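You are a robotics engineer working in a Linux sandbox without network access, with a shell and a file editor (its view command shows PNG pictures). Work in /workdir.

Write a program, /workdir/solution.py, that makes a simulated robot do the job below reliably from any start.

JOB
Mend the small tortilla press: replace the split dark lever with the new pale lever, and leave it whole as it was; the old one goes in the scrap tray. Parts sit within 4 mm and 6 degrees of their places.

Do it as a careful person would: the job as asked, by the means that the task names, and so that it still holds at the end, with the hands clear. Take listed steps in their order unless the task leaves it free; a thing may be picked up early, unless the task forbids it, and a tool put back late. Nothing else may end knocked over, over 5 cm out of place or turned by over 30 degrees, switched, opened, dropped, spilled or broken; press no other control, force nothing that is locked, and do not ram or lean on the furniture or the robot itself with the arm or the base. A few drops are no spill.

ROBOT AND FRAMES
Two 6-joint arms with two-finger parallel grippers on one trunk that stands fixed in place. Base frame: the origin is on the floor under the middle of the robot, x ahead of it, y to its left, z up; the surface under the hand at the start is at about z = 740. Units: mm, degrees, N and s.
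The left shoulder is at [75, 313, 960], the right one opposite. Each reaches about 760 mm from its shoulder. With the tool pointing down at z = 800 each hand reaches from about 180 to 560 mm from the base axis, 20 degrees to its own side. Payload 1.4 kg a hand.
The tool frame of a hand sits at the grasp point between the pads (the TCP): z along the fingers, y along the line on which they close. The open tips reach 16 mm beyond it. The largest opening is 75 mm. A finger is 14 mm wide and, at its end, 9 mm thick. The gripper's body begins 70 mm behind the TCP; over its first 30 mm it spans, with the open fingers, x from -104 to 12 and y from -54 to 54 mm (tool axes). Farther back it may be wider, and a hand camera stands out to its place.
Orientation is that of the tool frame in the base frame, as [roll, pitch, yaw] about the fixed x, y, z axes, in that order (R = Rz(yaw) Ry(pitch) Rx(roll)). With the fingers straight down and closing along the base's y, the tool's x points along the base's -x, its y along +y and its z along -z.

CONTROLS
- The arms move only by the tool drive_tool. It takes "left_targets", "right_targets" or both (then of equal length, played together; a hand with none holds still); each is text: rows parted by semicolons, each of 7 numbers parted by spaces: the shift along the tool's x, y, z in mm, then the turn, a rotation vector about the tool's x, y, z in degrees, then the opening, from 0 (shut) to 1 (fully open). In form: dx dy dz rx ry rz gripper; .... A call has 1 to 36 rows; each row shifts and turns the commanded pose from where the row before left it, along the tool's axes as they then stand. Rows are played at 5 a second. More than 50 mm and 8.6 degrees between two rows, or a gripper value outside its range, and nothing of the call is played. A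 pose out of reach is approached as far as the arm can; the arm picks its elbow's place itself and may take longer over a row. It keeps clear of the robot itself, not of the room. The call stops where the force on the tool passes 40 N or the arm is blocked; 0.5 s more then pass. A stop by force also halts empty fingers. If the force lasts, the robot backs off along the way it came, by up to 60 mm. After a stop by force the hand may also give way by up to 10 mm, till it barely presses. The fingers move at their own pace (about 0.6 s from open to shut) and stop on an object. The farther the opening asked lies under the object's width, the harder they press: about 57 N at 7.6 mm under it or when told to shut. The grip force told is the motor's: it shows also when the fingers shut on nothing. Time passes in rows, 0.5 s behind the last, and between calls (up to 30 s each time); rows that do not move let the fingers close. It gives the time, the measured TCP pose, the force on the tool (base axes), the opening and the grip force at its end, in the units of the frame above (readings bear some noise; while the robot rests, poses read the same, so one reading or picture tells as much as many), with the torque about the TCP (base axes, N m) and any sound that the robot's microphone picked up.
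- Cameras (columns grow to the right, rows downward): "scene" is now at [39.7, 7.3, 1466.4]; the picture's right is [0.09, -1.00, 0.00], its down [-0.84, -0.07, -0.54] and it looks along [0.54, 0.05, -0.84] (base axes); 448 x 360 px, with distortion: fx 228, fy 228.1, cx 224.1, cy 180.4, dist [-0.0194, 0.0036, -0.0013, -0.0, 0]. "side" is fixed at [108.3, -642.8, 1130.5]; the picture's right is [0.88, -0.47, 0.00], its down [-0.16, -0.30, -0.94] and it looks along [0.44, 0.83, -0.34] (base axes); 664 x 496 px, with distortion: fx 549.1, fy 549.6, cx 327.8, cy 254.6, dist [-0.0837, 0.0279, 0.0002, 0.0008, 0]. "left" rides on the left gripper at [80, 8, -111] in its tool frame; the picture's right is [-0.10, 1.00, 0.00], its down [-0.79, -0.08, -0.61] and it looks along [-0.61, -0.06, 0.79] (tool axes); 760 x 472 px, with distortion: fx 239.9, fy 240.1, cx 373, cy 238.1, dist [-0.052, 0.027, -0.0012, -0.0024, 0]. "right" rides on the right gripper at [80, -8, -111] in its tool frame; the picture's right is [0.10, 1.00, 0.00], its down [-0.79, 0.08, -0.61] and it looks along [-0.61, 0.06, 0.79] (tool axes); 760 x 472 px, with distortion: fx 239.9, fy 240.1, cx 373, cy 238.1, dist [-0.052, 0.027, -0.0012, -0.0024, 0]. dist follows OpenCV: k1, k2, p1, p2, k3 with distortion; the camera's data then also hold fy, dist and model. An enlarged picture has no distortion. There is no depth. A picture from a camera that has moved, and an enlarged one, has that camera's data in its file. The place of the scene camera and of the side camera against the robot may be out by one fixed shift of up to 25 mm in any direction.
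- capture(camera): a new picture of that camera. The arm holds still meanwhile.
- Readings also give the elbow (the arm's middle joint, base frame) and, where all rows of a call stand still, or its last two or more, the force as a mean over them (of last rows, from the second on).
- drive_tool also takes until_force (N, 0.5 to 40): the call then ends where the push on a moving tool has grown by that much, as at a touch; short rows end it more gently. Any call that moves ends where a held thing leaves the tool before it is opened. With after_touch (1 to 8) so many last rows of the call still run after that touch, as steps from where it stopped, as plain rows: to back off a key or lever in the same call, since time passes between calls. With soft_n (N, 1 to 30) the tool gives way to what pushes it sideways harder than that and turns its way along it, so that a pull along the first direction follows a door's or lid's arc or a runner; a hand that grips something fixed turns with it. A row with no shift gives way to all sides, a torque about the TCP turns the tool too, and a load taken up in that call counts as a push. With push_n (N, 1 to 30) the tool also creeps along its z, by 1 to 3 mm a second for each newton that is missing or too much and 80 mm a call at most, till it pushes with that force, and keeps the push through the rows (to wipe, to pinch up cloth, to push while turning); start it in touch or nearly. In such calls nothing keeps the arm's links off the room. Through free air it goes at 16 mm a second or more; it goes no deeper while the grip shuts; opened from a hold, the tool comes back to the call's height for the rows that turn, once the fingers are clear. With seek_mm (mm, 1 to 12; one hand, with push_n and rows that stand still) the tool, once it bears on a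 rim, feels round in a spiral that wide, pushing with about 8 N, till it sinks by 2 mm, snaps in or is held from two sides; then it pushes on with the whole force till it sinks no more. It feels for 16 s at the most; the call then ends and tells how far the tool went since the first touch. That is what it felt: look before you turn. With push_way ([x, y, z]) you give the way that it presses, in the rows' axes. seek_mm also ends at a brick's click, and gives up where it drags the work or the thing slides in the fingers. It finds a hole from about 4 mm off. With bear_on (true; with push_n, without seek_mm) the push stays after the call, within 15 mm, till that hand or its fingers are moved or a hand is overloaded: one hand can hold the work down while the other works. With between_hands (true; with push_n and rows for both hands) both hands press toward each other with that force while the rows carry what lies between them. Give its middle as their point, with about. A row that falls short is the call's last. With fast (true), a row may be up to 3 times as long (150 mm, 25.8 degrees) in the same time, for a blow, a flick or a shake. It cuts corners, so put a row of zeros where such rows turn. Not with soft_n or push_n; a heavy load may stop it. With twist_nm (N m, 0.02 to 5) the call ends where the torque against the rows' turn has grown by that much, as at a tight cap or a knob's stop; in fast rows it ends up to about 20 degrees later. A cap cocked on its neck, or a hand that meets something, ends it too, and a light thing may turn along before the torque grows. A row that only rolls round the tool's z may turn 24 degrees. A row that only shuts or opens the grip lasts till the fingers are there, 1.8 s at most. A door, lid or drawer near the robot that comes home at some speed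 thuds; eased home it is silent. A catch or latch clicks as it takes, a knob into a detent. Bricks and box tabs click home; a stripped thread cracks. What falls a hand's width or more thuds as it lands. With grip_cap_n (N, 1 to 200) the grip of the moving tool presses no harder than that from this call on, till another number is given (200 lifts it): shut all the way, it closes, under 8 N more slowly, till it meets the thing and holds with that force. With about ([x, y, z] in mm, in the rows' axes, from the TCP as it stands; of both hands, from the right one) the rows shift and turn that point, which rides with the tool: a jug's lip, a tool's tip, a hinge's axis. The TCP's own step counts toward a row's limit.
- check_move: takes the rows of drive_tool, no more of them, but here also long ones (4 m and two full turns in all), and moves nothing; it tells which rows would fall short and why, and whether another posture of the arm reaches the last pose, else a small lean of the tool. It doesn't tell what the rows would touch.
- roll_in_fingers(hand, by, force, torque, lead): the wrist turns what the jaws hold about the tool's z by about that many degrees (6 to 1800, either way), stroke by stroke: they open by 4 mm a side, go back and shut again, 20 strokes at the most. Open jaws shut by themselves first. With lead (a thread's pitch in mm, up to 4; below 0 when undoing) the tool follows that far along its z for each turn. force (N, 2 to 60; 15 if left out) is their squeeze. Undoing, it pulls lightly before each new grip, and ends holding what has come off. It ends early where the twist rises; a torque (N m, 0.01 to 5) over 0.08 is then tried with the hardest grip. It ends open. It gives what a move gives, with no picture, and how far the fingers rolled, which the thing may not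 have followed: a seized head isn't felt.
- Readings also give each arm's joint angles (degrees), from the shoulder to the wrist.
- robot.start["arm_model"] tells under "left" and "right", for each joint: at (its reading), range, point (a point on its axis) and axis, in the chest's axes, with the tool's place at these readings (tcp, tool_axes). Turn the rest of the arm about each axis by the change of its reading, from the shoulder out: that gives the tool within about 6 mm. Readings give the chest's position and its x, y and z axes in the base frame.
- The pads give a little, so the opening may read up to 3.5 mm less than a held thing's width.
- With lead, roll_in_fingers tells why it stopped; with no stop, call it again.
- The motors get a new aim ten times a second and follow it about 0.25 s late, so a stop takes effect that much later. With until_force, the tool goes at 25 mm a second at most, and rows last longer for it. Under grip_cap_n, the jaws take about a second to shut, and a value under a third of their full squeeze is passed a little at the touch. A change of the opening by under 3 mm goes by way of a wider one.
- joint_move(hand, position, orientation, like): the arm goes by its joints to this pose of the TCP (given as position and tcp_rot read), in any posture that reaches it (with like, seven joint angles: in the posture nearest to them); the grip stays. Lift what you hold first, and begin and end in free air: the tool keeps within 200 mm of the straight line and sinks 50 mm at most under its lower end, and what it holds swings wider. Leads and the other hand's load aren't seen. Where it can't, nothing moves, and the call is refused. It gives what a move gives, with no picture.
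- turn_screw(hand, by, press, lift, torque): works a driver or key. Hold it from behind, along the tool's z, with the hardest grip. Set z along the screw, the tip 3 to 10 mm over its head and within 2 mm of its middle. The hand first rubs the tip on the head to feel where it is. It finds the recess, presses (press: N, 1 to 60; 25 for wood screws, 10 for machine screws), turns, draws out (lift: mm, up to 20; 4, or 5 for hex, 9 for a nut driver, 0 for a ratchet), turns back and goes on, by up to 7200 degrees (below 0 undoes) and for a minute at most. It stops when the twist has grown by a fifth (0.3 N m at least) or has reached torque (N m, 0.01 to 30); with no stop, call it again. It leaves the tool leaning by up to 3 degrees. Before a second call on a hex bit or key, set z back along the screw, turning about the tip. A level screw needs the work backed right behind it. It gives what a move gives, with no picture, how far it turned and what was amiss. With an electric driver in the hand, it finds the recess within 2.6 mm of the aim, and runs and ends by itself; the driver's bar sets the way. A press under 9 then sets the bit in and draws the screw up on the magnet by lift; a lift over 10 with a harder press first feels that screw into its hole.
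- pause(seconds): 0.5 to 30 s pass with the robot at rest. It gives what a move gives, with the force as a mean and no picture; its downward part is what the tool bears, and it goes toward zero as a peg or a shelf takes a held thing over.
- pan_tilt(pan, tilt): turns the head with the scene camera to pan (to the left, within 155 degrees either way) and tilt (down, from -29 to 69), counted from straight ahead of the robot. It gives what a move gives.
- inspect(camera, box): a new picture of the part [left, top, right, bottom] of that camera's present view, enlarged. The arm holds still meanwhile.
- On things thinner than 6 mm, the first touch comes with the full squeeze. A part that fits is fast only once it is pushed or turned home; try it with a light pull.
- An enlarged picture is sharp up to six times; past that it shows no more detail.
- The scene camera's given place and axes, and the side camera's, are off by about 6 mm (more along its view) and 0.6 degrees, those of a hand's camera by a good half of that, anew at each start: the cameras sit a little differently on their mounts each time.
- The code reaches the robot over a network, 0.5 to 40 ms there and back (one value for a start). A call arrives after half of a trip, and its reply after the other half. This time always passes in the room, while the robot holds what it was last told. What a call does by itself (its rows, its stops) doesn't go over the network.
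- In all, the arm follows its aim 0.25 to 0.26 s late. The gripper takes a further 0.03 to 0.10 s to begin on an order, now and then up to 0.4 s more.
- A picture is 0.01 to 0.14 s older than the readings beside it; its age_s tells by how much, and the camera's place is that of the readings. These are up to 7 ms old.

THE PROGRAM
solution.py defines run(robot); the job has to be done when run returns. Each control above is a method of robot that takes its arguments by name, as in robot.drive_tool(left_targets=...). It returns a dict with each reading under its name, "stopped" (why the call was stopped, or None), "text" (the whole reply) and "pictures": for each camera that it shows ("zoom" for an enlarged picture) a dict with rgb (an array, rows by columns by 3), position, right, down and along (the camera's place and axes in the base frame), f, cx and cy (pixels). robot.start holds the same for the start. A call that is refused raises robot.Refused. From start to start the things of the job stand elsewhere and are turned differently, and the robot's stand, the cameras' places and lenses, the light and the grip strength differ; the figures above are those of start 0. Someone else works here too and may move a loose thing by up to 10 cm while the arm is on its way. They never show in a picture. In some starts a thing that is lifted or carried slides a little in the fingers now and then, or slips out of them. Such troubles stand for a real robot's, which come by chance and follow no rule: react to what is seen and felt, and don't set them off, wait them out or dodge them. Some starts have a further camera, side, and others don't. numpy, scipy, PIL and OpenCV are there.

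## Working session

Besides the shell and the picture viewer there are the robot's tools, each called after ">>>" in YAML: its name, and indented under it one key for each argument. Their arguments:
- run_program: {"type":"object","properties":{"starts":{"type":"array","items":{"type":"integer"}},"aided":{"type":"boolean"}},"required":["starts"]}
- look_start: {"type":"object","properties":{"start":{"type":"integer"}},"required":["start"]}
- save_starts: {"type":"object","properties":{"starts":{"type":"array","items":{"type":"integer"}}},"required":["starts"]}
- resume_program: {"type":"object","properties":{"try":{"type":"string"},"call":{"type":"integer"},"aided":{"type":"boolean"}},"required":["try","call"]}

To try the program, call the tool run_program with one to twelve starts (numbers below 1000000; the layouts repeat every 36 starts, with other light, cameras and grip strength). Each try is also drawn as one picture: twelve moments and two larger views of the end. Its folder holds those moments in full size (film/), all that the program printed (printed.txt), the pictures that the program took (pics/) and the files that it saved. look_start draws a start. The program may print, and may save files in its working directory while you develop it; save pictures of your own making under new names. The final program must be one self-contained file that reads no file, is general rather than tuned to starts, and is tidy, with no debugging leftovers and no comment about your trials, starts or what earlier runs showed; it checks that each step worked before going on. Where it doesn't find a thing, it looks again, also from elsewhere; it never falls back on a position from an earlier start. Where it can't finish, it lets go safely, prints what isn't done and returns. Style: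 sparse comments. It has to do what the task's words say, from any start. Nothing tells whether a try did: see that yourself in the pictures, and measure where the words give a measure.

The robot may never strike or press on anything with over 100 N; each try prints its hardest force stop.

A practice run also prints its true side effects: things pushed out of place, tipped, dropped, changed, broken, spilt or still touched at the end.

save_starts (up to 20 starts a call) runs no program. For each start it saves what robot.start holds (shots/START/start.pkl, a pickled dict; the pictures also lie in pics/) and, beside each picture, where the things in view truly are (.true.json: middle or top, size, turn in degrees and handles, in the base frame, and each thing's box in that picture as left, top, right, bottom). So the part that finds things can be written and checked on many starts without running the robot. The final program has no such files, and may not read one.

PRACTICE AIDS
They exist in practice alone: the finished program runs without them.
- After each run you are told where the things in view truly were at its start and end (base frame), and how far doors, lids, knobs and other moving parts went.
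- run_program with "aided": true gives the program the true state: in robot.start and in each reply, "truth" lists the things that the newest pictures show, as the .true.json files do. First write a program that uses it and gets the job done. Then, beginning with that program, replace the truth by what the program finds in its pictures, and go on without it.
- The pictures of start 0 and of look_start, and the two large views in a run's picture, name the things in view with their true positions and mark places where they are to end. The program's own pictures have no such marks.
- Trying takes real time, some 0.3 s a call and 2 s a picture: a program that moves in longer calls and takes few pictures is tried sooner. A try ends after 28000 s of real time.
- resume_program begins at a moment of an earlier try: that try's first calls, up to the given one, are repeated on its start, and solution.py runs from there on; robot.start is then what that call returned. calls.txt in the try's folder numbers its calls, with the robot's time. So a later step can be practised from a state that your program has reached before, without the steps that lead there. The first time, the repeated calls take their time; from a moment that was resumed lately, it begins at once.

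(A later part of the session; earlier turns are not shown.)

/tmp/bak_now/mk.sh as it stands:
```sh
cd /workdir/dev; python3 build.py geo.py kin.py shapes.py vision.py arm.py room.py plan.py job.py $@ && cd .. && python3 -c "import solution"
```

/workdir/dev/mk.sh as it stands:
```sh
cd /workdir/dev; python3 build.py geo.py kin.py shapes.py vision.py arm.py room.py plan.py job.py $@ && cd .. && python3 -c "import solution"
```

```bash
cd /workdir/dev; cat plan.py
```

```text
from room import *


# ---------------------------------------------------------------- planning

def lever_grips():
    """Tool poses in the lever's frame, and what each costs."""
    poses, costs = [], []
    for x in (5, 62, 80, 120, 160, 190, 262):
        for toward in (0, 180):
            for pitch in (0, 10, 17, 24, 30, 35, 40, 45) if 60 < x < 170 else (0, 15, 30):
                T = grip((x, 0, 8), toward, pitch)
                if LEVER.distance(apply(T, [84, 0, -117])) > 29:
                    poses.append(T)
                    costs.append(abs(x - BALANCE) / 50 + abs(pitch - 20) / 40 + max(pitch - 30, 0) / 8)
    return np.array(poses), np.array(costs)


def lever_shoves():
    """Where the shut fingers begin and end a shove, and where it leaves the lever, all in the lever's frame."""
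    pushes = [(x, 0, turn(Z * slant) @ X * np.sign(BALANCE - x)) for x in (-16, 287) for slant in (-25, 0, 25)]
    pushes += [(x, -13 * side, Y * side) for x in (0, 45, 225, 272) for side in (-1, 1)]
    shoves = []
    for (x, y, way), far in product(pushes, (40, 75)):
        other_end = X * (287 if x < BALANCE else -16)
        place = about(Z, np.degrees(far * way[1] / (x - other_end[0])), other_end + X * far * way[0]) @ frame(-other_end)
        for up, pitch, toward in product((-1, 9), (0, 20, 40), range(0, 360, 30)):
            start = grip([x, y, up] - 16 * np.round(way), toward, pitch) @ frame(-Z * 11)
            if LEVER.gap(start, gripper_balls(0)) > 3:
                shoves.append((start, frame(far * way + 7 * np.round(way)) @ start, place))
    return np.array(shoves)


GRIPS, GRIP_COST = lever_grips()
SHOVES = lever_shoves()
ONLY_DRAGS = np.abs(GRIPS[:, 0, 3] - BALANCE) > 60
SEATING_COST = np.where(GRIPS[:, 0, 3] > 70, 7, 0.8 * (GRIPS[:, 0, 0] > 0))
BACKED = frame(-Z * 55)


def shows_end(hold):
    """Whether this grip has the lever's end below the camera, so that a picture tells its place lengthwise."""
    return hold[0, 0] < 0 and hold[0, 3] < 85


def clearance(room, arm, poses, balls, without=()):
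    return np.minimum(room.clearance(poses, balls, without), arm.trunk_gap(poses))


def gape(room, T):
    """The widest opening for which the fingers have room at T."""
    widths = np.linspace(AJAR, SNUG, 5)
    gaps = np.array([room.clearance(T, gripper_balls(width), ("old", "new", "pin", "table")) for width in widths])
    return widths[np.argmax(gaps >= min(6, gaps[-1] - 0.5))]


def tightness(room, arm, name, tools, width):
    """How awkward it is to come down to each tool pose at the lever; infinite where it can't be done."""
    leeway = np.minimum(arm.leeway(tools), arm.leeway(frame(Z * 40) @ tools) + 4)
    gap = np.zeros(leeway.shape)
    gap[leeway > 3] = clearance(room, arm, tools[leeway > 3], gripper_balls(width), (name, "table"))
    cost = (np.maximum(22 - leeway, 0) ** 2 / 60 + np.maximum(16 - gap, 0) ** 2 / 100
            + 2 * np.maximum(7 - leeway, 0) + np.maximum(5 - gap, 0))
    return np.where((leeway > 3) & (gap > -1), cost, np.inf)


def grip_costs(room, arm, name, places):
    return GRIP_COST + tightness(room, arm, name, places[:, None] @ GRIPS, SNUG)


def shove_costs(room, arms, name):
    """For each arm and shove, how awkward it is together with the grip that it opens up."""
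    starts, ends, places = np.moveaxis(room.at[name] @ SHOVES, 1, 0)
    places, which = np.unique(places, axis=0, return_inverse=True)
    jammed = min(room.clearance(room.at[name], LEVER_BALLS, (name, "table")), 0) - 4
    free = ((room.clearance(places, LEVER_BALLS, (name, "table")) > jammed)
            & (room.inside_table(spread(places, LEVER_SPINE[[4, 8]])).min(1) > 30))
    after = np.min([grip_costs(room, arm, name, places) + 4 * ONLY_DRAGS for arm in arms], (0, 2))
    path = np.array([frame(Z * 30) @ starts, starts, (starts + ends) / 2, ends])
    effort = np.array([tightness(room, arm, name, path, 0).max(0) for arm in arms])
    return effort + np.where(free, after, np.inf)[which.ravel()] + 4


def free_places(room, name):
    """Places on the table where the lever could be laid, and how cramped each is."""
    spots = REGION[::3, ::4].reshape(-1, 3) + Z * 14
    spots = spots[(room.inside_table(spots) > 30) & (room.clearance(frame(spots), np.zeros((1, 4)), (name, "table")) > 26)]
    places = (about(Z, np.arange(0, 360, 10.0), spots[:, None]) @ frame(-X * BALANCE)).reshape(-1, 4, 4)
    support = room.inside_table(spread(places, LEVER_SPINE[[2, 10]])).min(1)
    places, support = places[support > 16], support[support > 16]
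    column = np.vstack([LEVER_BALLS + [0, 0, up, -1] for up in (0, 42, 84)])
    gap = room.clearance(places, column, (name, "table"))
    brink = np.maximum(75 - room.inside_table(spread(places, [X * BALANCE])[:, 0]), 0)
    cramped = np.maximum(45 - gap, 0) ** 2 / 250 + np.maximum(45 - support, 0) ** 2 / 300 + brink / 20
    return places[gap > 12], cramped[gap > 12]


def at_slot(x, y, z, yaw=0.0):
    """The lever's pose on the press, by the middle of its square end."""
    return about(Z, yaw, (x, y, z)) @ frame(X * 16)


def slot_mouth(side):
    return at_slot(29, -4 * side, 3, 16 * side)


def open_sides(room):
    """The sides to which the lever's handle has room to swing on its way into the slot."""
    mouths = room.at["press"] @ [slot_mouth(-1), slot_mouth(1)]
    gaps = room.clearance(mouths, LEVER_BALLS, ("press", "pin", "old", "new", "table"))
    return np.array([-1, 1])[gaps >= min(20, gaps.max())]


def seating_costs(room, arm, name):
    costs = grip_costs(room, arm, name, room.at["press"] @ [frame(), *map(slot_mouth, open_sides(room))])
    return np.maximum(costs[:1], costs[1:].min(0)) + SEATING_COST


def leaned(arm, places):
    """Poses of a lever that lies between the hands, rolled by 45 degrees toward that hand."""
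    return places @ about(X, -45 * np.sign(BASE[arm.hand][1] * places[..., 0, 0]))


def meeting_costs(room, arm, places):
    backed = arm.leeway(leaned(arm, places)[:, None] @ GRIPS @ BACKED)
    return grip_costs(room, arm, "new", leaned(arm, places)) + np.maximum(15 - backed, 0)


def destination(room, arms, name):
    """Where the lever may end, and what each arm's grips cost there."""
    if name == "old":
        goals = room.at["tray"] @ about(Z, [0, 180], Z * 18) @ frame(-LEVER.middle)
        costs = [grip_costs(room, arm, name, goals) for arm in arms]
    elif room.on_side:
        spots = grid((60, 30), (80, 40), (30, 30), 0, 0, (30, 15)) + [400, 0, 920, 0, 0, 0]
        goals = room.at["robot"] @ about(Z, spots[:, 5] + [[0], [180]], spots[:, :3]).reshape(-1, 4, 4) @ frame(-X * BALANCE)
        goals = goals[room.clearance(goals, LEVER_BALLS, (name,)) > 40]
        overhang = np.maximum(-room.inside_table(spread(goals, LEVER_SPINE)).min(1, keepdims=True), 0)
        own = np.array([meeting_costs(room, arm, goals) for arm in arms]) + overhang / 30
        costs = own + np.stack([own[::-1, :, (np.abs(GRIPS[:, 0, 3] - x) > 90) & ~ONLY_DRAGS].min(2, initial=np.inf)
                                for x in GRIPS[:, 0, 3]], 2)
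    else:
        goals, costs = room.at["press"][None], [seating_costs(room, arm, name) for arm in arms]
    return goals, np.where(ONLY_DRAGS, np.inf, costs)


def plan_move(room, arms, name):
    """The arm, grip and place for the lever's next move: to a goal, or to where a new grip can take it on."""
    take = np.array([grip_costs(room, arm, name, room.at[name][None]) for arm in arms])
    for spot in room.balked:
        take += 3 * (np.linalg.norm((room.at[name] @ GRIPS)[:, :3, 3] - spot, axis=1) < 25)
    goals, give = destination(room, arms, name)
    cost, places = take + give, goals
    if cost.min() > 5:
        stops, cramped = free_places(room, name)
        there = np.array([grip_costs(room, arm, name, stops) for arm in arms])
        onward = (there + give.min(1, keepdims=True)).min((0, 2))
        regrip = there[..., ~ONLY_DRAGS].min((0, 2))
        freed = np.minimum(onward, regrip + give.min() + 4)
        way = np.linalg.norm(spread(stops, LEVER_SPINE) - apply(room.at[name], LEVER_SPINE), axis=2).mean(1)
        helps = (way < 70) & (regrip < take[..., ~ONLY_DRAGS].min() - 1)
        later = np.where(ONLY_DRAGS, np.where(helps, freed + 4, np.inf)[:, None], onward[:, None])
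        cost = np.concatenate([cost, take + there + later + (cramped + way / 300 + 2)[:, None]], 1)
        places = np.concatenate([goals, stops])
    easiest_grip = np.where(np.isfinite(cost), take, np.inf).min()
    if easiest_grip > 8:
        shoves = room.varied(shove_costs(room, arms, name), 0.25)
        if shoves.min() < easiest_grip:
            a, s = np.unravel_index(shoves.argmin(), shoves.shape)
            return arms[a], SHOVES[s, 0], SHOVES[s, 1], "shove"
    if not np.isfinite(easiest_grip):
        raise Trouble(f"no way found to move the {WORDS[name]}")
    a, p, g = np.unravel_index(room.varied(cost, 0.25).argmin(), cost.shape)
    last = "scrap" if name == "old" else "turn" if room.on_side else "seat"
    return arms[a], GRIPS[g], places[p], last if p < len(goals) else "drag" if ONLY_DRAGS[g] else "relay"


def inward(arm, T):
    return unit((BASE[arm.hand] - T[:3, 3]) * [1, 1, 0])


def vantage(room, arm, T, back, up):
    """The reachable, clear pose nearest to T drawn back toward its camera's side and raised."""
    changes = grid((60, 20), (60, 20), (45, 15), 0, 0, 0)[:, :3]
    changes = changes[(changes[:, 1] >= 0) & (changes[:, 2] >= -0.35 * up)]
    poses = frame((changes + [back, 0, up]) @ [unit(T[:3, 0] * [1, 1, 0]), inward(arm, T), Z]) @ T
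    cost = (np.linalg.norm(changes * [1, 1.5, 1], axis=1) + 30 * np.maximum(6 - arm.leeway(poses), 0)
            + 20 * np.maximum(12 - clearance(room, arm, poses, arm.balls()), 0))
    return poses[cost.argmin()]


def past_trunk(arm, poses, marks):
    """For each pose of the hand and each mark, whether the robot's own trunk leaves the camera's view free."""
    eyes = (poses @ arm.mount)[:, None, :3, 3]
    rays, ledge = marks - eyes, ROBOT_EDGE + arm.origin - eyes
    return (ledge[..., 0] < -10) | (ledge[..., 0] * rays[..., 2] > ledge[..., 2] * (rays[..., 0] - 15))


def blur(arm, poses, marks):
    """For each pose of the hand and each mark, how far off and how flat the camera sees it."""
    cameras = poses @ arm.mount
    rays = marks - cameras[:, None, :3, 3]
    right, down = np.moveaxis(unit(rays @ cameras[:, :3, :3])[..., :2], -1, 0)
    seen = (np.abs(right) < 0.72) & (down > -0.55) & (down < np.where(np.abs(right) > 0.5, 0.1, -0.12))
    return np.where(seen & past_trunk(arm, poses, marks), (rays ** 2).sum(2) / np.maximum(-rays[..., 2], 1), 1200)


def easiest(room, arm, poses, cost):
    return poses[np.argmin(room.varied(cost, 12) + 40 * np.maximum(8 - arm.leeway(poses), 0)
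                           + 30 * np.maximum(16 - clearance(room, arm, poses, arm.balls()), 0))]


def viewpoint(room, arm, T, marks):
    """A pose above T from which the hand's camera looks steeply down on one of the marks."""
    changes = grid((160, 40), (80, 40), (35, 35), 0, (15, 15), (60, 30))
    way = unit(T[:3, 0] * [1, 1, 0])
    places = T[:3, 3] + (changes[:, :3] + Z * 90) @ [way, np.cross(Z, way), Z]
    poses = about(Z, changes[:, 5], places) @ frame(ORIGIN, T[:3, :3]) @ about(Y, changes[:, 4])
    return easiest(room, arm, poses, 0.25 * blur(arm, poses, marks).min(1) + 0.7 * np.abs(changes[:, 3:]).sum(1)
                   + 0.5 * np.linalg.norm(places - T[:3, 3], axis=1))


def pivot_viewpoint(room, arm, out):
    """A pose from which the hand's camera looks down on the lever's end and on the pin, that far out."""
    changes = grid((60, 20), (20, 20), (20, 20), (15, 15), (30, 15), (75, 15))
    cameras = changes[:, :3] + [-45, -25 - 0.6 * out, 173]
    poses = (room.at["press"] @ about(Z, changes[:, 5], cameras) @ grip(ORIGIN, 0)
             @ frame(ORIGIN, turn(changes[:, 3:] * [1, 1, 0])) @ frame(-arm.mount[:3, 3]))
    marks = apply(room.at["press"], [[-16, 0, 14], [0, -50 - out, 0]])
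    return easiest(room, arm, poses, blur(arm, poses, marks).max(1) / 3 + np.abs(changes) @ [0.6, 1, 0.8, 1.5, 1, 0.4])


def route(room, arm, goal):
    """Joint positions to pass so that the gripper and its load keep clear of things, and the load over the table."""
    def detours(T):
        q = arm.joints_for(frame([up * Z + back * inward(arm, T) for up in (0, 30, 70, 120) for back in backs]) @ T)
        return q[((q > LOW + 1) & (q < HIGH - 1)).all(1)]

    end, backs = arm.joints_for(goal), (-45, 0, 50, 120) if arm.load else (0, 50, 120)
    if np.isnan(end).any():
        raise Trouble(f"a place is out of the {arm.hand} hand's reach")
    ways = np.array([[arm.q, a, b, end] for a in [arm.q, *detours(arm.pose)] for b in [end, *detours(goal)]])
    samples = np.concatenate([np.linspace(ways[:, i], ways[:, i + 1], n, axis=1) for i, n in enumerate((6, 22, 6))], 1)
    poses = arm.pose_at(samples)
    gaps = clearance(room, arm, poses, arm.balls())
    risk = np.maximum(28 - gaps, 0) ** 2 / 40 + 100 * (gaps < 2)
    if arm.load:
        risk += np.maximum(65 - room.inside_table(poses[..., :3, 3]), 0) ** 2 / 500
    best = (np.abs(np.diff(samples, axis=1) * JOINT_PACE).max(2) * (1 + risk[:, 1:])).sum(1).argmin()
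    if gaps[best].min() < min(2, gaps[best, 0] - 1, gaps[best, -1] - 1):
        raise Trouble(f"no clear way for the {arm.hand} hand")
    return ways[best, 1:]
```

```bash
cd /workdir/dev; cat job.py
```

```text
from plan import *


# ---------------------------------------------------------------- the job

KNOB_GRIPS = np.array([grip((0, -58 - 1.5 * i, 7 + 1.6 * i), 90, 45 - 5 * i) for i in range(4)])
KNOB = np.array([0.0, -45.5, 0.0])
LID_GRIP = grip((112, -112, -36), 90, 40)
CHEEK_HOLE = np.array([0.0, -24.0, 0.0])
DRAWN = 56.2
CLEAR = 54.3
LOOSE = 57.9
HOME = 2.5
TRAY_CORNERS = np.array([[x, y, 35] for x in (-180, 180) for y in (-40, 40)])
FIRST_SIGHT = [(grid((60, 4), (60, 4), 0, 0, 0, (9, 3)), 5), (grid((6, 3), (9, 3), (8, 4), (6, 3), (6, 3), 0), 5),
               (grid((8, 2), (8, 2), 0, 0, 0, 0), 2)]


def resting_pin(out, droop=0.0):
    """The pin's pose on the press when it is left that far out and sags in its hole."""
    sag = np.interp(out, [0, 25, 45, 54, 60], [0, 1.5, 4, 6.2, 8]) + droop
    return about(X, sag, CHEEK_HOLE) @ frame(-Y * out - CHEEK_HOLE)


HANGING_PINS = np.array([resting_pin(59 + droop / 5, droop) for droop in range(3, 31, 3)])


class Job:
    def __init__(self, robot):
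        self.left, self.right = self.arms = Arm(robot, "left"), Arm(robot, "right")
        self.left.other, self.right.other = self.right, self.left
        self.room = Room(robot)
        self.calibrated, self.pulled, self.checked = set(), False, False

    # ---- getting about

    def travel(self, arm, goal):
        arm.swing(route(self.room, arm, goal))

    def rise(self, arm, up):
        arm.glide(vantage(self.room, arm, arm.pose, 0, up), step=7)

    def let_go(self, arm):
        if arm.opening < arm.width:
            arm.fingers(min(arm.width + 10, OPEN))
        arm.fingers(gape(self.room, arm.pose))
        self.rise(arm, 40)

    def park(self, arm):
        side = 1 if arm is self.left else -1
        rest = grip((250, side * 480, 980), side * 43, 20)
        if arm.miss(rest) > 50:
            self.travel(arm, rest)

    # ---- seeing

    def glance(self):
        """A view from a hand held high over the table, from another place after each setback."""
        tries = self.room.setbacks
        arm = self.arms[tries % 2]
        spot = BASE[arm.hand] * [0, 0.2, 1] + [300 + tries % 3 * 90, 0, 50]
        self.travel(arm, vantage(self.room, arm, grip(spot, 0, 20), 0, 20))
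        view = arm.look()
        self.park(arm)
        return view

    def survey(self):
        for arm in self.arms:
            self.park(arm)
        before = self.room.at.get("press")
        self.room.survey(self.glance)
        if before is not None and norm((self.room.at["press"] - before)[:3, 3]) > 25:
            self.calibrated.clear()
        for arm in (self.right, self.left):
            if arm not in self.calibrated:
                self.calibrate(arm)

    def calibrate(self, arm):
        """Matches the arm's readings to the room by a look at the press."""
        room = self.room
        self.park(arm.other)
        arm.bias, arm.shift = np.zeros(6), np.zeros(3)
        middle = apply(room.at["press"], [110, 0, 0])
        for swerve, back in np.roll([(0, 70), (-30, 90), (30, 50)], room.setbacks, 0):
            spot = grip(middle, heading(middle - BASE[arm.hand]) + swerve, 12)
            reachable = [b for b in range(back, 300, 15) if arm.leeway(frame(Z * 80 + b * inward(arm, spot)) @ spot) > 15]
            self.travel(arm, frame(Z * 80 + reachable[0] * inward(arm, spot)) @ spot)
            arm.relax()
            arm.learn_mount()
            view = arm.look()
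            fits = []
            for tilt in grid(0, 0, 0, (5, 5), (5, 5), 0)[[4, 1, 3, 5, 7]]:
                T = nudge(room.at["press"], PRESS.middle, tilt)
                for offsets, count in FIRST_SIGHT:
                    T, share = locate(view, "press", T, offsets, [20, 20, 20, 5, 5, 5], {"old": T, "pin": T}, count)
                fits.append((T, share))
                if share > 0.72:
                    break
            T, share = max(fits, key=lambda fit: fit[1])
            if share > 0.62:
                arm.learn_pose(room.at["press"] @ inv(T) @ arm.pose)
                self.calibrated.add(arm)
                arm.origin = (arm.pose - arm.read)[:3, 3]
                room.at["robot"] = frame(np.mean([known.origin for known in self.calibrated], 0))
                return
        raise Trouble(f"the {arm.hand} hand doesn't see the press")

    def in_sight(self, arm):
        return {**self.room.things(), **({arm.load: arm.pose @ arm.hold} if arm.load else {})}

    def see_load(self, arm, view):
        """Measures how the lever lies in the fingers. Tells whether the picture showed it."""
        if not 22 < arm.width < 32:
            raise Trouble(f"the {WORDS[arm.load]} has left the fingers")
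        tool, fits = inv(arm.hold), []
        for sunk in (0, 15):
            fits.append(locate(view, arm.load, arm.pose @ arm.hold @ frame(-Z * sunk), grid((30, 2), 0, (4, 4), 0, (12, 3), 0),
                               [15, 1, 3, 1, 8, 1], self.room.things(), centre=tool[:3, 3]))
            T, share = max(fits, key=lambda fit: fit[1])
            if share > 0.72:
                break
        slid = (inv(T) @ arm.pose - tool)[0, 3]
        if share > 0.5:
            arm.hold = inv(arm.pose) @ T @ frame(X * slid * (not shows_end(tool) and abs(slid) < 11))
        return share > 0.5

    def see(self, arm, name, view=None):
        """Finds a thing again from the hand. Tells how far off it was."""
        room, view = self.room, view or arm.look()
        if arm.load:
            self.see_load(arm, view)
        before = room.at[name]
        tilt = 2 if name == "press" else 6 if apply(before, LEVER_SPINE)[:, 2].max() > HEIGHT[name] + 12 else 1
        offsets = grid((72, 3) if BODIES[name] is LEVER else (24, 2), (15, 3), (14 if name == "tray" else 7, 7), 0, 0, (3, 1.5))
        T, share = locate(view, name, before, offsets, [12, 12, 8, tilt, tilt, 3], self.in_sight(arm), 3)
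        likeness = share + colour_match(view, name, T[None])[0]
        if share < 0.5 or likeness < (0.78 if share > 0.56 else 1.2) or share < 0.75 and not room.ends_agree(view, name, T):
            room.refuted.append((name, before))
            if room.times_refuted(name, before) > 1:
                self.calibrated.discard(arm)
            raise Trouble(f"the {WORDS[name]} isn't where it was")
        if name == "press":
            flat = about(Z, heading(T[:, 0]), (*T[:2, 3], HEIGHT[name]))
            arm.learn_pose(flat @ inv(T) @ arm.pose)
            view.pose, T = arm.pose @ arm.mount, flat
        room.move(name, T)
        marks = [ORIGIN, X * 100]
        return np.linalg.norm(apply(T, marks) - apply(before, marks), axis=1).max()

    def see_pin(self, view):
        room = self.room
        for guess in (resting_pin(self.pin_out()), HANGING_PINS[6]):
            T, share = locate(view, "pin", room.at["press"] @ guess, grid(0, (63, 1.5), 0, 0, 0, 0), [0.7, 8, 0.3, 1, 0, 3],
                              room.things(), centre=apply(inv(guess), CHEEK_HOLE))
            if share > 0.38 and view.odds_at("pin", apply(T, KNOB + grid((7, 7), (7, 7), 0, 0, 0, 0)[:, :3])).mean() > 0.45:
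                room.at["pin"] = T
                room.at["pin"] = room.at["press"] @ resting_pin(self.pin_out())
                return
        raise Trouble("the pin isn't to be seen in its hole")

    def see_knob(self, view):
        """A pin at the very end of its hole hangs low, which shows only from the front."""
        room = self.room
        if self.pin_out() > 45:
            poses = np.array([room.at["pin"], *room.at["press"] @ HANGING_PINS])
            room.at["pin"] = sweep(view, "pin", poses[0], poses, room.things(), 1)[0]

    def see_slot(self, arm, view):
        """Measures the press and the lever in its slot."""
        room = self.room
        moved = self.see(arm, "press", view)
        for name in filter(room.in_slot, ("old", "new")):
            T, share = locate(view, name, room.at[name], grid((14, 1), 0, 0, 0, 0, (4, 2)), [5, 1.5, 1, 0.5, 1, 1.5],
                              room.things(), centre=ORIGIN)
            if share < 0.45:
                del room.at[name]
                raise Trouble(f"the {WORDS[name]} isn't between the cheeks")
            room.at[name] = T
        return moved

    # ---- the press

    def too_far(self):
        room = self.room
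        return room.in_slot("old") and room.at["press"][0, 3] > 500 and seating_costs(room, self.left, "old").min() > 4.5

    def pull_closer(self):
        """Slides the press a little toward the robot by the grip of its lid."""
        arm, room = self.left, self.room
        self.park(arm.other)
        arm.opening = AJAR
        self.travel(arm, frame(Z * 40) @ room.at["press"] @ LID_GRIP)
        arm.relax()
        if self.see(arm, "press") > 15:
            return
        arm.glide(room.at["press"] @ LID_GRIP, step=6)
        arm.settle(room.at["press"] @ LID_GRIP, 1.5)
        arm.fingers(0, grip_cap_n=200)
        if not 22 < arm.width < 30:
            raise Trouble("the fingers missed the lid's grip")
        self.pulled, held = True, inv(arm.pose) @ room.at["press"]
        goal = frame(-33 * room.at["press"][:3, 1]) @ arm.pose
        arm.glide(goal, step=3)
        arm.settle(goal, 4, 3)
        room.move("press", arm.pose @ held)
        self.let_go(arm)
        self.see(arm, "press")

    # ---- the pin

    def pin_out(self):
        return apply(inv(self.room.on_press("pin")), CHEEK_HOLE)[1] - CHEEK_HOLE[1]

    def check_pivot(self):
        """Measures from above how far the pin is out and where the lever lies between the cheeks."""
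        arm, room = self.left, self.room
        self.park(arm.other)
        arm.opening = AJAR
        for _ in range(3):
            out = self.pin_out()
            above = pivot_viewpoint(room, arm, out)
            if arm.miss(above) > 12:
                self.travel(arm, above)
                arm.relax()
            view = arm.look()
            moved = self.see_slot(arm, view)
            self.see_pin(view)
            if moved < 20 and abs(self.pin_out() - out) < 4:
                break
        if room.in_slot("new"):
            room.on_side = self.pin_out() > 24 and hole_on_top(view, room.at["new"])
        self.checked = True

    def at_knob(self):
        return self.room.at["press"] @ frame(apply(self.room.on_press("pin"), KNOB) - KNOB)

    def grasp_knob(self):
        arm, room = self.left, self.room
        tools = np.array([self.at_knob(), *room.at["press"] @ frame([ORIGIN, -Y * DRAWN])])[:, None] @ KNOB_GRIPS
        room_left = np.minimum(arm.leeway(tools), clearance(room, arm, tools, arm.balls(), ("press", "pin", "old", "new")))
        sight = past_trunk(arm, tools[0], apply(room.at["press"], [[0, 0, -50], [0, 0, -90]])).sum(1)
        hold = KNOB_GRIPS[room.varied(np.minimum(room_left.min(0), 14) + 3 * sight, 0.5).argmax()]
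        self.travel(arm, frame(Z * 30) @ self.at_knob() @ hold)
        arm.relax()
        view = arm.look()
        if self.see(arm, "press", view) > 15:
            raise Trouble("the press was moved")
        self.see_knob(view)
        arm.glide(self.at_knob() @ hold, step=6)
        for _ in range(3):
            for _ in range(3):
                arm.settle(self.at_knob() @ hold)
                self.see(arm, "press")
                if arm.miss(self.at_knob() @ hold) < 1.7:
                    break
            arm.fingers(0, grip_cap_n=22)
            if 20 < arm.width < 26:
                return hold
            hold = frame((0, -1.5, 1.5) if arm.width > 26 else (0, 2, -1.5)) @ hold
            arm.fingers(AJAR)
        raise Trouble("the fingers missed the pin's knob")

    def slide_pin(self, stops):
        """Takes the knob and moves it along the hole, stop by stop. Where the tip catches, it is aimed a little aside."""
        arm, room = self.left, self.room
        self.checked = False
        hold = self.grasp_knob()
        level = frame(KNOB, (inv(room.on_press("pin")) @ hold)[:3, :3])
        knob = apply(inv(arm.pose) @ room.at["pin"], KNOB) * [1, 0, 1]
        aims = [ORIGIN, 2.5 * X, -2.5 * X, 2 * Z, -2 * Z]

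        def move(out, within, tries):
            goal = room.at["press"] @ nudge(frame(), CHEEK_HOLE, np.r_[0, 0, -0.3, aims[0]]) @ frame(-Y * out) @ level @ frame(-knob)
            arm.glide(goal, step=2.5)
            arm.settle(goal, within, tries)
            room.at["pin"] = room.at["press"] @ resting_pin((KNOB - apply(inv(room.at["press"]) @ arm.pose, knob))[1])
            if self.dragged(arm):
                raise Trouble("the pin takes the press along")
            return arm.miss(goal) < 5

        for out in stops:
            while not (move(out, 0.7, 12) if out == DRAWN else move(out, 1.5, 3)):
                del aims[0]
                if not aims or out > self.pin_out():
                    raise Trouble("the pin sticks")
                move(min(self.pin_out() + 3, DRAWN), 1.5, 3)
        self.let_go(arm)

    def dragged(self, arm):
        press = self.room.at["press"]
        T, share = locate(arm.look(), "press", press, grid((6, 2), (20, 2), 0, 0, 0, (4, 2)), [4, 8, 3, 1, 1, 3],
                          self.room.things())
        return share > 0.7 and norm(T[:3, 3] - press[:3, 3]) > 5

    def draw_pin(self):
        self.slide_pin([out for out in (14, 34) if out > self.pin_out() + 5] + [DRAWN])

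    def drive_pin(self):
        """Pushes the pin into the far cheek and then, with a fresh grip on the knob, home."""
        out = self.pin_out()
        self.slide_pin([min(out, DRAWN - 1)] + [stop for stop in ((42, 30, 20, 12) if out > 24 else (10, -2)) if stop < out - 4])

    # ---- the levers

    def lever_seated(self):
        room = self.room
        return room.in_slot("new") and not room.on_side and abs(room.on_press("new")[0, 3]) < (1.3 if self.pin_out() > 24 else 3)

    def see_lever(self, arm, name):
        return self.see_slot(arm, arm.look()) if self.room.in_slot(name) else self.see(arm, name)

    def reach(self, arm, name, hold, shut=False):
        """Brings the fingers to a pose at a lever, by sight. Tells whether the lever lay where it was thought to."""
        room = self.room
        self.park(arm.other)
        arm.opening = 0 if shut else gape(room, room.at[name] @ hold)
        self.travel(arm, viewpoint(room, arm, room.at[name] @ hold, apply(room.at[name], LEVER_ENDS)))
        arm.relax()
        if self.see_lever(arm, name) > 30:
            return False
        arm.opening = 0 if shut else gape(room, room.at[name] @ hold)
        self.travel(arm, frame(Z * 32) @ room.at[name] @ hold)
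        arm.relax()
        from_above = room.at[name]
        if self.see_lever(arm, name) > 15:
            return False
        if not shows_end(hold):
            room.at[name] = room.at[name] @ frame(X * (inv(room.at[name]) @ from_above)[0, 3])
        goal = room.at[name] @ hold
        arm.settle(frame(Z * 30) @ goal, max(arm.opening - 28, 8) / 4, 5)
        arm.glide(goal, step=7)
        if arm.miss(goal) < 13:
            arm.settle(goal, 0.9 if room.in_slot(name) else 1.5)
        if arm.miss(goal) > 7:
            room.balked.append(goal[:3, 3])
            raise Trouble(f"the hand doesn't get to the {WORDS[name]}")
        return True

    def grasp(self, arm, name, hold):
        room = self.room
        if not self.reach(arm, name, hold):
            return False
        arm.fingers(0, grip_cap_n=200)
        if not 21 < arm.width < 30:
            raise Trouble(f"the fingers missed the {WORDS[name]}")
        seen = inv(room.at.pop(name)) @ arm.pose
        arm.load = name
        arm.hold = inv(grip(seen[:3, 3] * [1, 0, 1], 180 * (hold[0, 0] > 0), np.degrees(np.arccos(-seen[2, 2]))))
        return True

    def release(self, arm):
        room, name = self.room, arm.load
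        room.at[name], arm.load = arm.pose @ arm.hold, None
        if room.in_slot(name):
            room.at[name] = room.at["press"] @ frame(room.on_press(name)[:3, 3] * [1, 0.5, 0])
            self.checked = False
        self.let_go(arm)

    def lift(self, arm):
        """Lifts the lever till its end is clear of the cheeks. One that stays behind or sinks in the fingers is put back."""
        press = self.room.at["press"]
        if LID_HANDLE.distance(apply(inv(press) @ arm.pose @ arm.hold, LEVER_SPINE) + Z * 40).min() < 18:
            arm.glide(frame(Z * 3 - 38 * press[:3, 1]) @ arm.pose, step=4)
        low, hold = arm.pose, arm.hold
        arm.glide(frame(Z * 40) @ low, step=5)
        if arm.miss(frame(Z * 40) @ low) > 10:
            arm.settle(frame(Z * 40) @ low, 7, 4)
        seen = self.see_load(arm, arm.look())
        sunk = max((inv(arm.hold) - inv(hold))[2, 3], 0)
        if not seen or sunk > 10 or (arm.pose @ arm.hold - low @ hold)[2, 3] < 22:
            name, arm.hold = arm.load, hold @ frame(-Z * sunk)
            arm.glide(frame(Z * sunk) @ low, step=5)
            self.release(arm)
            raise Trouble(f"the {WORDS[name]} doesn't come up")

    def lay(self, arm, place):
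        self.travel(arm, frame(Z * 40) @ place @ inv(arm.hold))
        self.see_load(arm, arm.look())
        goal = frame(Z * 1.5) @ place @ inv(arm.hold)
        arm.glide(frame(Z * 30) @ goal, goal, step=7)
        arm.settle(goal, 2.5, 3)
        name = arm.load
        self.release(arm)
        self.room.at[name] = place

    def set_down(self, arm):
        room = self.room
        places, cramped = free_places(room, arm.load)
        tools = places @ inv(arm.hold)
        gap = clearance(room, arm, tools, gripper_balls(SNUG), ("table",))
        cost = (cramped + np.maximum(16 - gap, 0) + np.maximum(20 - arm.leeway(tools), 0) + tools[:, 0, 3] / 30
                + np.abs(np.nan_to_num(arm.joints_for(tools)) - arm.q).max(1) / 30)
        self.lay(arm, places[cost.argmin()])

    def hand_over(self, giver, place):
        """Turns a lever upright: the other hand takes it in the air by its other two faces and lays it down."""
        room, name, taker = self.room, giver.load, giver.other
        self.travel(giver, leaned(giver, place) @ inv(giver.hold))
        giver.relax()
        self.see_load(giver, giver.look())
        room.at[name] = giver.pose @ giver.hold @ inv(leaned(giver, place)) @ leaned(taker, place)
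        apart = (np.abs(GRIPS[:, 0, 3] - inv(giver.hold)[0, 3]) > 75) & ~ONLY_DRAGS
        hold = GRIPS[np.where(apart, meeting_costs(room, taker, place[None])[0], np.inf).argmin()]
        taker.opening = AJAR + 10
        self.travel(taker, room.at[name] @ hold @ BACKED)
        taker.relax()
        with suppress(Trouble):
            self.see(taker, name)
        goal = room.at.pop(name) @ hold
        taker.glide(goal, step=6)
        taker.settle(goal, 2, 4)
        taker.fingers(0, grip_cap_n=200)
        empty = taker
        if 22 < taker.width < 32:
            taker.load, taker.hold, giver.load, empty, room.on_side = name, inv(hold), None, giver, False
        empty.fingers(AJAR)
        empty.glide(empty.pose @ BACKED, step=6)
        self.park(empty)
        if room.on_side:
            raise Trouble(f"the {taker.hand} hand missed the {WORDS[name]}")
        self.set_down(taker)

    def drag(self, arm, place):
        goal = frame(Z * 2) @ place @ inv(arm.hold)
        arm.glide(frame(Z * 3) @ arm.pose, goal, step=4)
        self.release(arm)

    def shove(self, arm, name, start, end):
        """Pushes a lever with the shut fingers out of a place where they can't take it."""
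        if self.reach(arm, name, start, shut=True):
            begun, goal = arm.pose, self.room.at[name] @ end
            arm.glide(goal, step=4)
            arm.glide(frame(Z * 4 + 8 * unit((begun - goal)[:3, 3])) @ arm.pose, step=4)
            self.rise(arm, 50)
            raise Trouble(f"the {WORDS[name]} had to be shoved free")

    def scrap(self, arm, place):
        room = self.room
        within = inv(room.at["tray"]) @ place
        for _ in range(3):
            self.travel(arm, viewpoint(room, arm, room.at["tray"] @ within @ inv(arm.hold), apply(room.at["tray"], TRAY_CORNERS)))
            if self.see(arm, "tray") < 25:
                break
        self.lay(arm, room.at["tray"] @ within)

    def bring(self, arm, place, within):
        """Brings the held lever to a pose on the press, by sight."""
        room = self.room
        for _ in range(4):
            arm.settle(room.at["press"] @ place @ inv(arm.hold), 0.8 * min(within), 8)
            moved = self.see(arm, "press")
            off = np.abs(inv(room.at["press"]) @ arm.pose @ arm.hold - place)[:3, 3]
            if moved > 7 or off.max() > 14:
                raise Trouble("something is in the lever's way")
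            if (off < within).all():
                break

    def seat(self, arm):
        """Slides the lever in between the cheeks: askew, one corner first, then across and straight."""
        room = self.room

        def tool(place):
            return room.at["press"] @ place @ inv(arm.hold)

        side = max(open_sides(room), key=lambda s: arm.leeway(tool(slot_mouth(s))))
        for _ in range(3):
            self.travel(arm, vantage(room, arm, tool(slot_mouth(side)), 25, 50))
            arm.relax()
            if self.see(arm, "press") < 15:
                break
        arm.glide(tool(frame((6, 0, 25)) @ slot_mouth(side)), tool(slot_mouth(side)), step=5)
        for deeper in (-1, -5, 2.5):
            self.bring(arm, slot_mouth(side), [2, 2, 3])
            corner_in = tool(at_slot(17 + deeper, -4 * side, 3, 16 * side))
            arm.glide(corner_in, step=3)
            arm.settle(corner_in, 1.2, 4)
            arm.glide(*(tool(at_slot(x + deeper, y * side, 3, yaw * side))
                        for x, y, yaw in ((17, 3.5, 16), (12, 3, 9), (4, 1.5, 5))), step=1.5)
            self.see(arm, "press")
            x, y, _ = apply(inv(room.at["press"]) @ arm.pose @ arm.hold, -16 * X)
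            if x < 12.5 + min(deeper, 0) and abs(y) < 2.6:
                break
            arm.glide(tool(slot_mouth(side)), step=4)
        else:
            raise Trouble("the lever doesn't go between the cheeks")
        arm.glide(tool(at_slot(-5, 0, 2)), tool(frame(Z)), step=3)
        self.bring(arm, frame(Z), [0.8, 1.8, 2.5])
        self.release(arm)

    def align(self):
        """Slides the lever along the slot till its hole is in line with the pin."""
        room = self.room
        shift = frame(-room.at["press"][:3, 0] * room.on_press("new")[0, 3])
        costs = np.array([grip_costs(room, arm, "new", room.at["new"][None])[0] for arm in self.arms])
        a, g = np.unravel_index(costs.argmin(), costs.shape)
        arm = self.arms[a]
        if self.grasp(arm, "new", GRIPS[g]):
            arm.relax()
            goal = shift @ arm.pose
            arm.glide(goal, step=2)
            arm.settle(goal, 0.6)
            self.release(arm)

    def move_lever(self, name):
        arm, hold, place, kind = plan_move(self.room, self.arms, name)
        if kind == "shove":
            return self.shove(arm, name, hold, place)
        if not self.grasp(arm, name, hold):
            return
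        if kind == "drag":
            return self.drag(arm, place)
        self.lift(arm)
        if kind == "relay":
            self.lay(arm, place)
        elif kind == "turn":
            self.hand_over(arm, place)
        elif kind == "scrap":
            self.scrap(arm, place)
        else:
            self.seat(arm)

    # ---- the whole

    def left_to_do(self):
        states = {"the dark lever isn't seen in the scrap tray": self.room.in_tray("old"),
                  "the pale lever isn't seen in its place": self.checked and self.lever_seated(),
                  "the pin isn't seen to be home": self.checked and self.pin_out() <= HOME}
        return [words for words, done in states.items() if not done]

    def step(self):
        room = self.room
        if not self.pulled and self.too_far():
            self.pull_closer()
        elif not self.checked:
            self.check_pivot()
        elif self.lever_seated() and (room.in_tray("old") or room.lost):
            self.drive_pin()
        elif not CLEAR < self.pin_out() < LOOSE and not self.lever_seated():
            self.draw_pin()
        elif room.in_slot("new") and not room.on_side and not self.lever_seated():
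            self.align()
        else:
            scrapped, room.fallen = room.in_tray("old") and not room.fallen, False
            self.move_lever("new" if scrapped or room.lost else "old")

    def recover(self):
        """Empties the hands without dropping anything."""
        for arm in sorted(self.arms, key=lambda arm: arm.load is not None):
            with suppress(Trouble):
                arm.relax()
            if arm.load and not 22 < arm.width < 32:
                self.room.fallen, arm.load = arm.load == "old", None
            if arm.load:
                self.park(arm.other)
                self.rise(arm, 50)
                self.set_down(arm)
            elif arm.opening == 0 or arm.pose[2, 3] < HEIGHT["press"] + 60:
                self.let_go(arm)

    def work(self):
        """Steps on till a fresh look shows the job done. After a setback it looks at everything anew."""
        room, unsure = self.room, True
        for _ in range(80):
            try:
                if unsure:
                    self.recover()
                    self.survey()
                    if not self.left_to_do():
                        return print("Done: the pale lever is pinned in the press and the dark one lies in the scrap tray.")
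                self.step()
                unsure = not self.left_to_do()
                if room.lost and len(self.left_to_do()) == 1:
                    break
            except (Trouble, room.robot.Refused) as trouble:
                print(f"Setback: {trouble}.")
                room.setbacks, unsure, self.checked = room.setbacks + 1, True, False
                if room.setbacks == 12 and not (room.in_slot("old") or room.in_tray("old")):
                    print("The dark lever is given up; mending the press all the same.")
                    room.lost = True
                    room.at.pop("old", None)
                if room.setbacks > (16 if room.lost else 11):
                    break
        for action in (self.recover, self.recover, self.survey):
            with suppress(Trouble, room.robot.Refused):
                action()
        print("Not done:", "; ".join(self.left_to_do()) + ".")


def run(robot):
    Job(robot).work()
```

```bash
cd /workdir/dev; sh mk.sh; cp ../solution.py final064.py; wc ../solution.py; grep -n "truth\|open(\|pickle\|imwrite" ../solution.py; head -20 ../solution.py
```

```text
 1727 10615 84354 ../solution.py
from contextlib import suppress
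from itertools import product

import cv2
import numpy as np
from scipy.spatial.transform import Rotation

X, Y, Z = np.eye(3)
ORIGIN = np.zeros(3)


# ---------------------------------------------------------------- frames

def frame(p=ORIGIN, R=np.eye(3)):
    T = np.zeros(np.broadcast_shapes(np.shape(p)[:-1], R.shape[:-2]) + (4, 4))
    T[..., :3, :3], T[..., :3, 3], T[..., 3, 3] = R, p, 1
    return T


def turn(vector):
```

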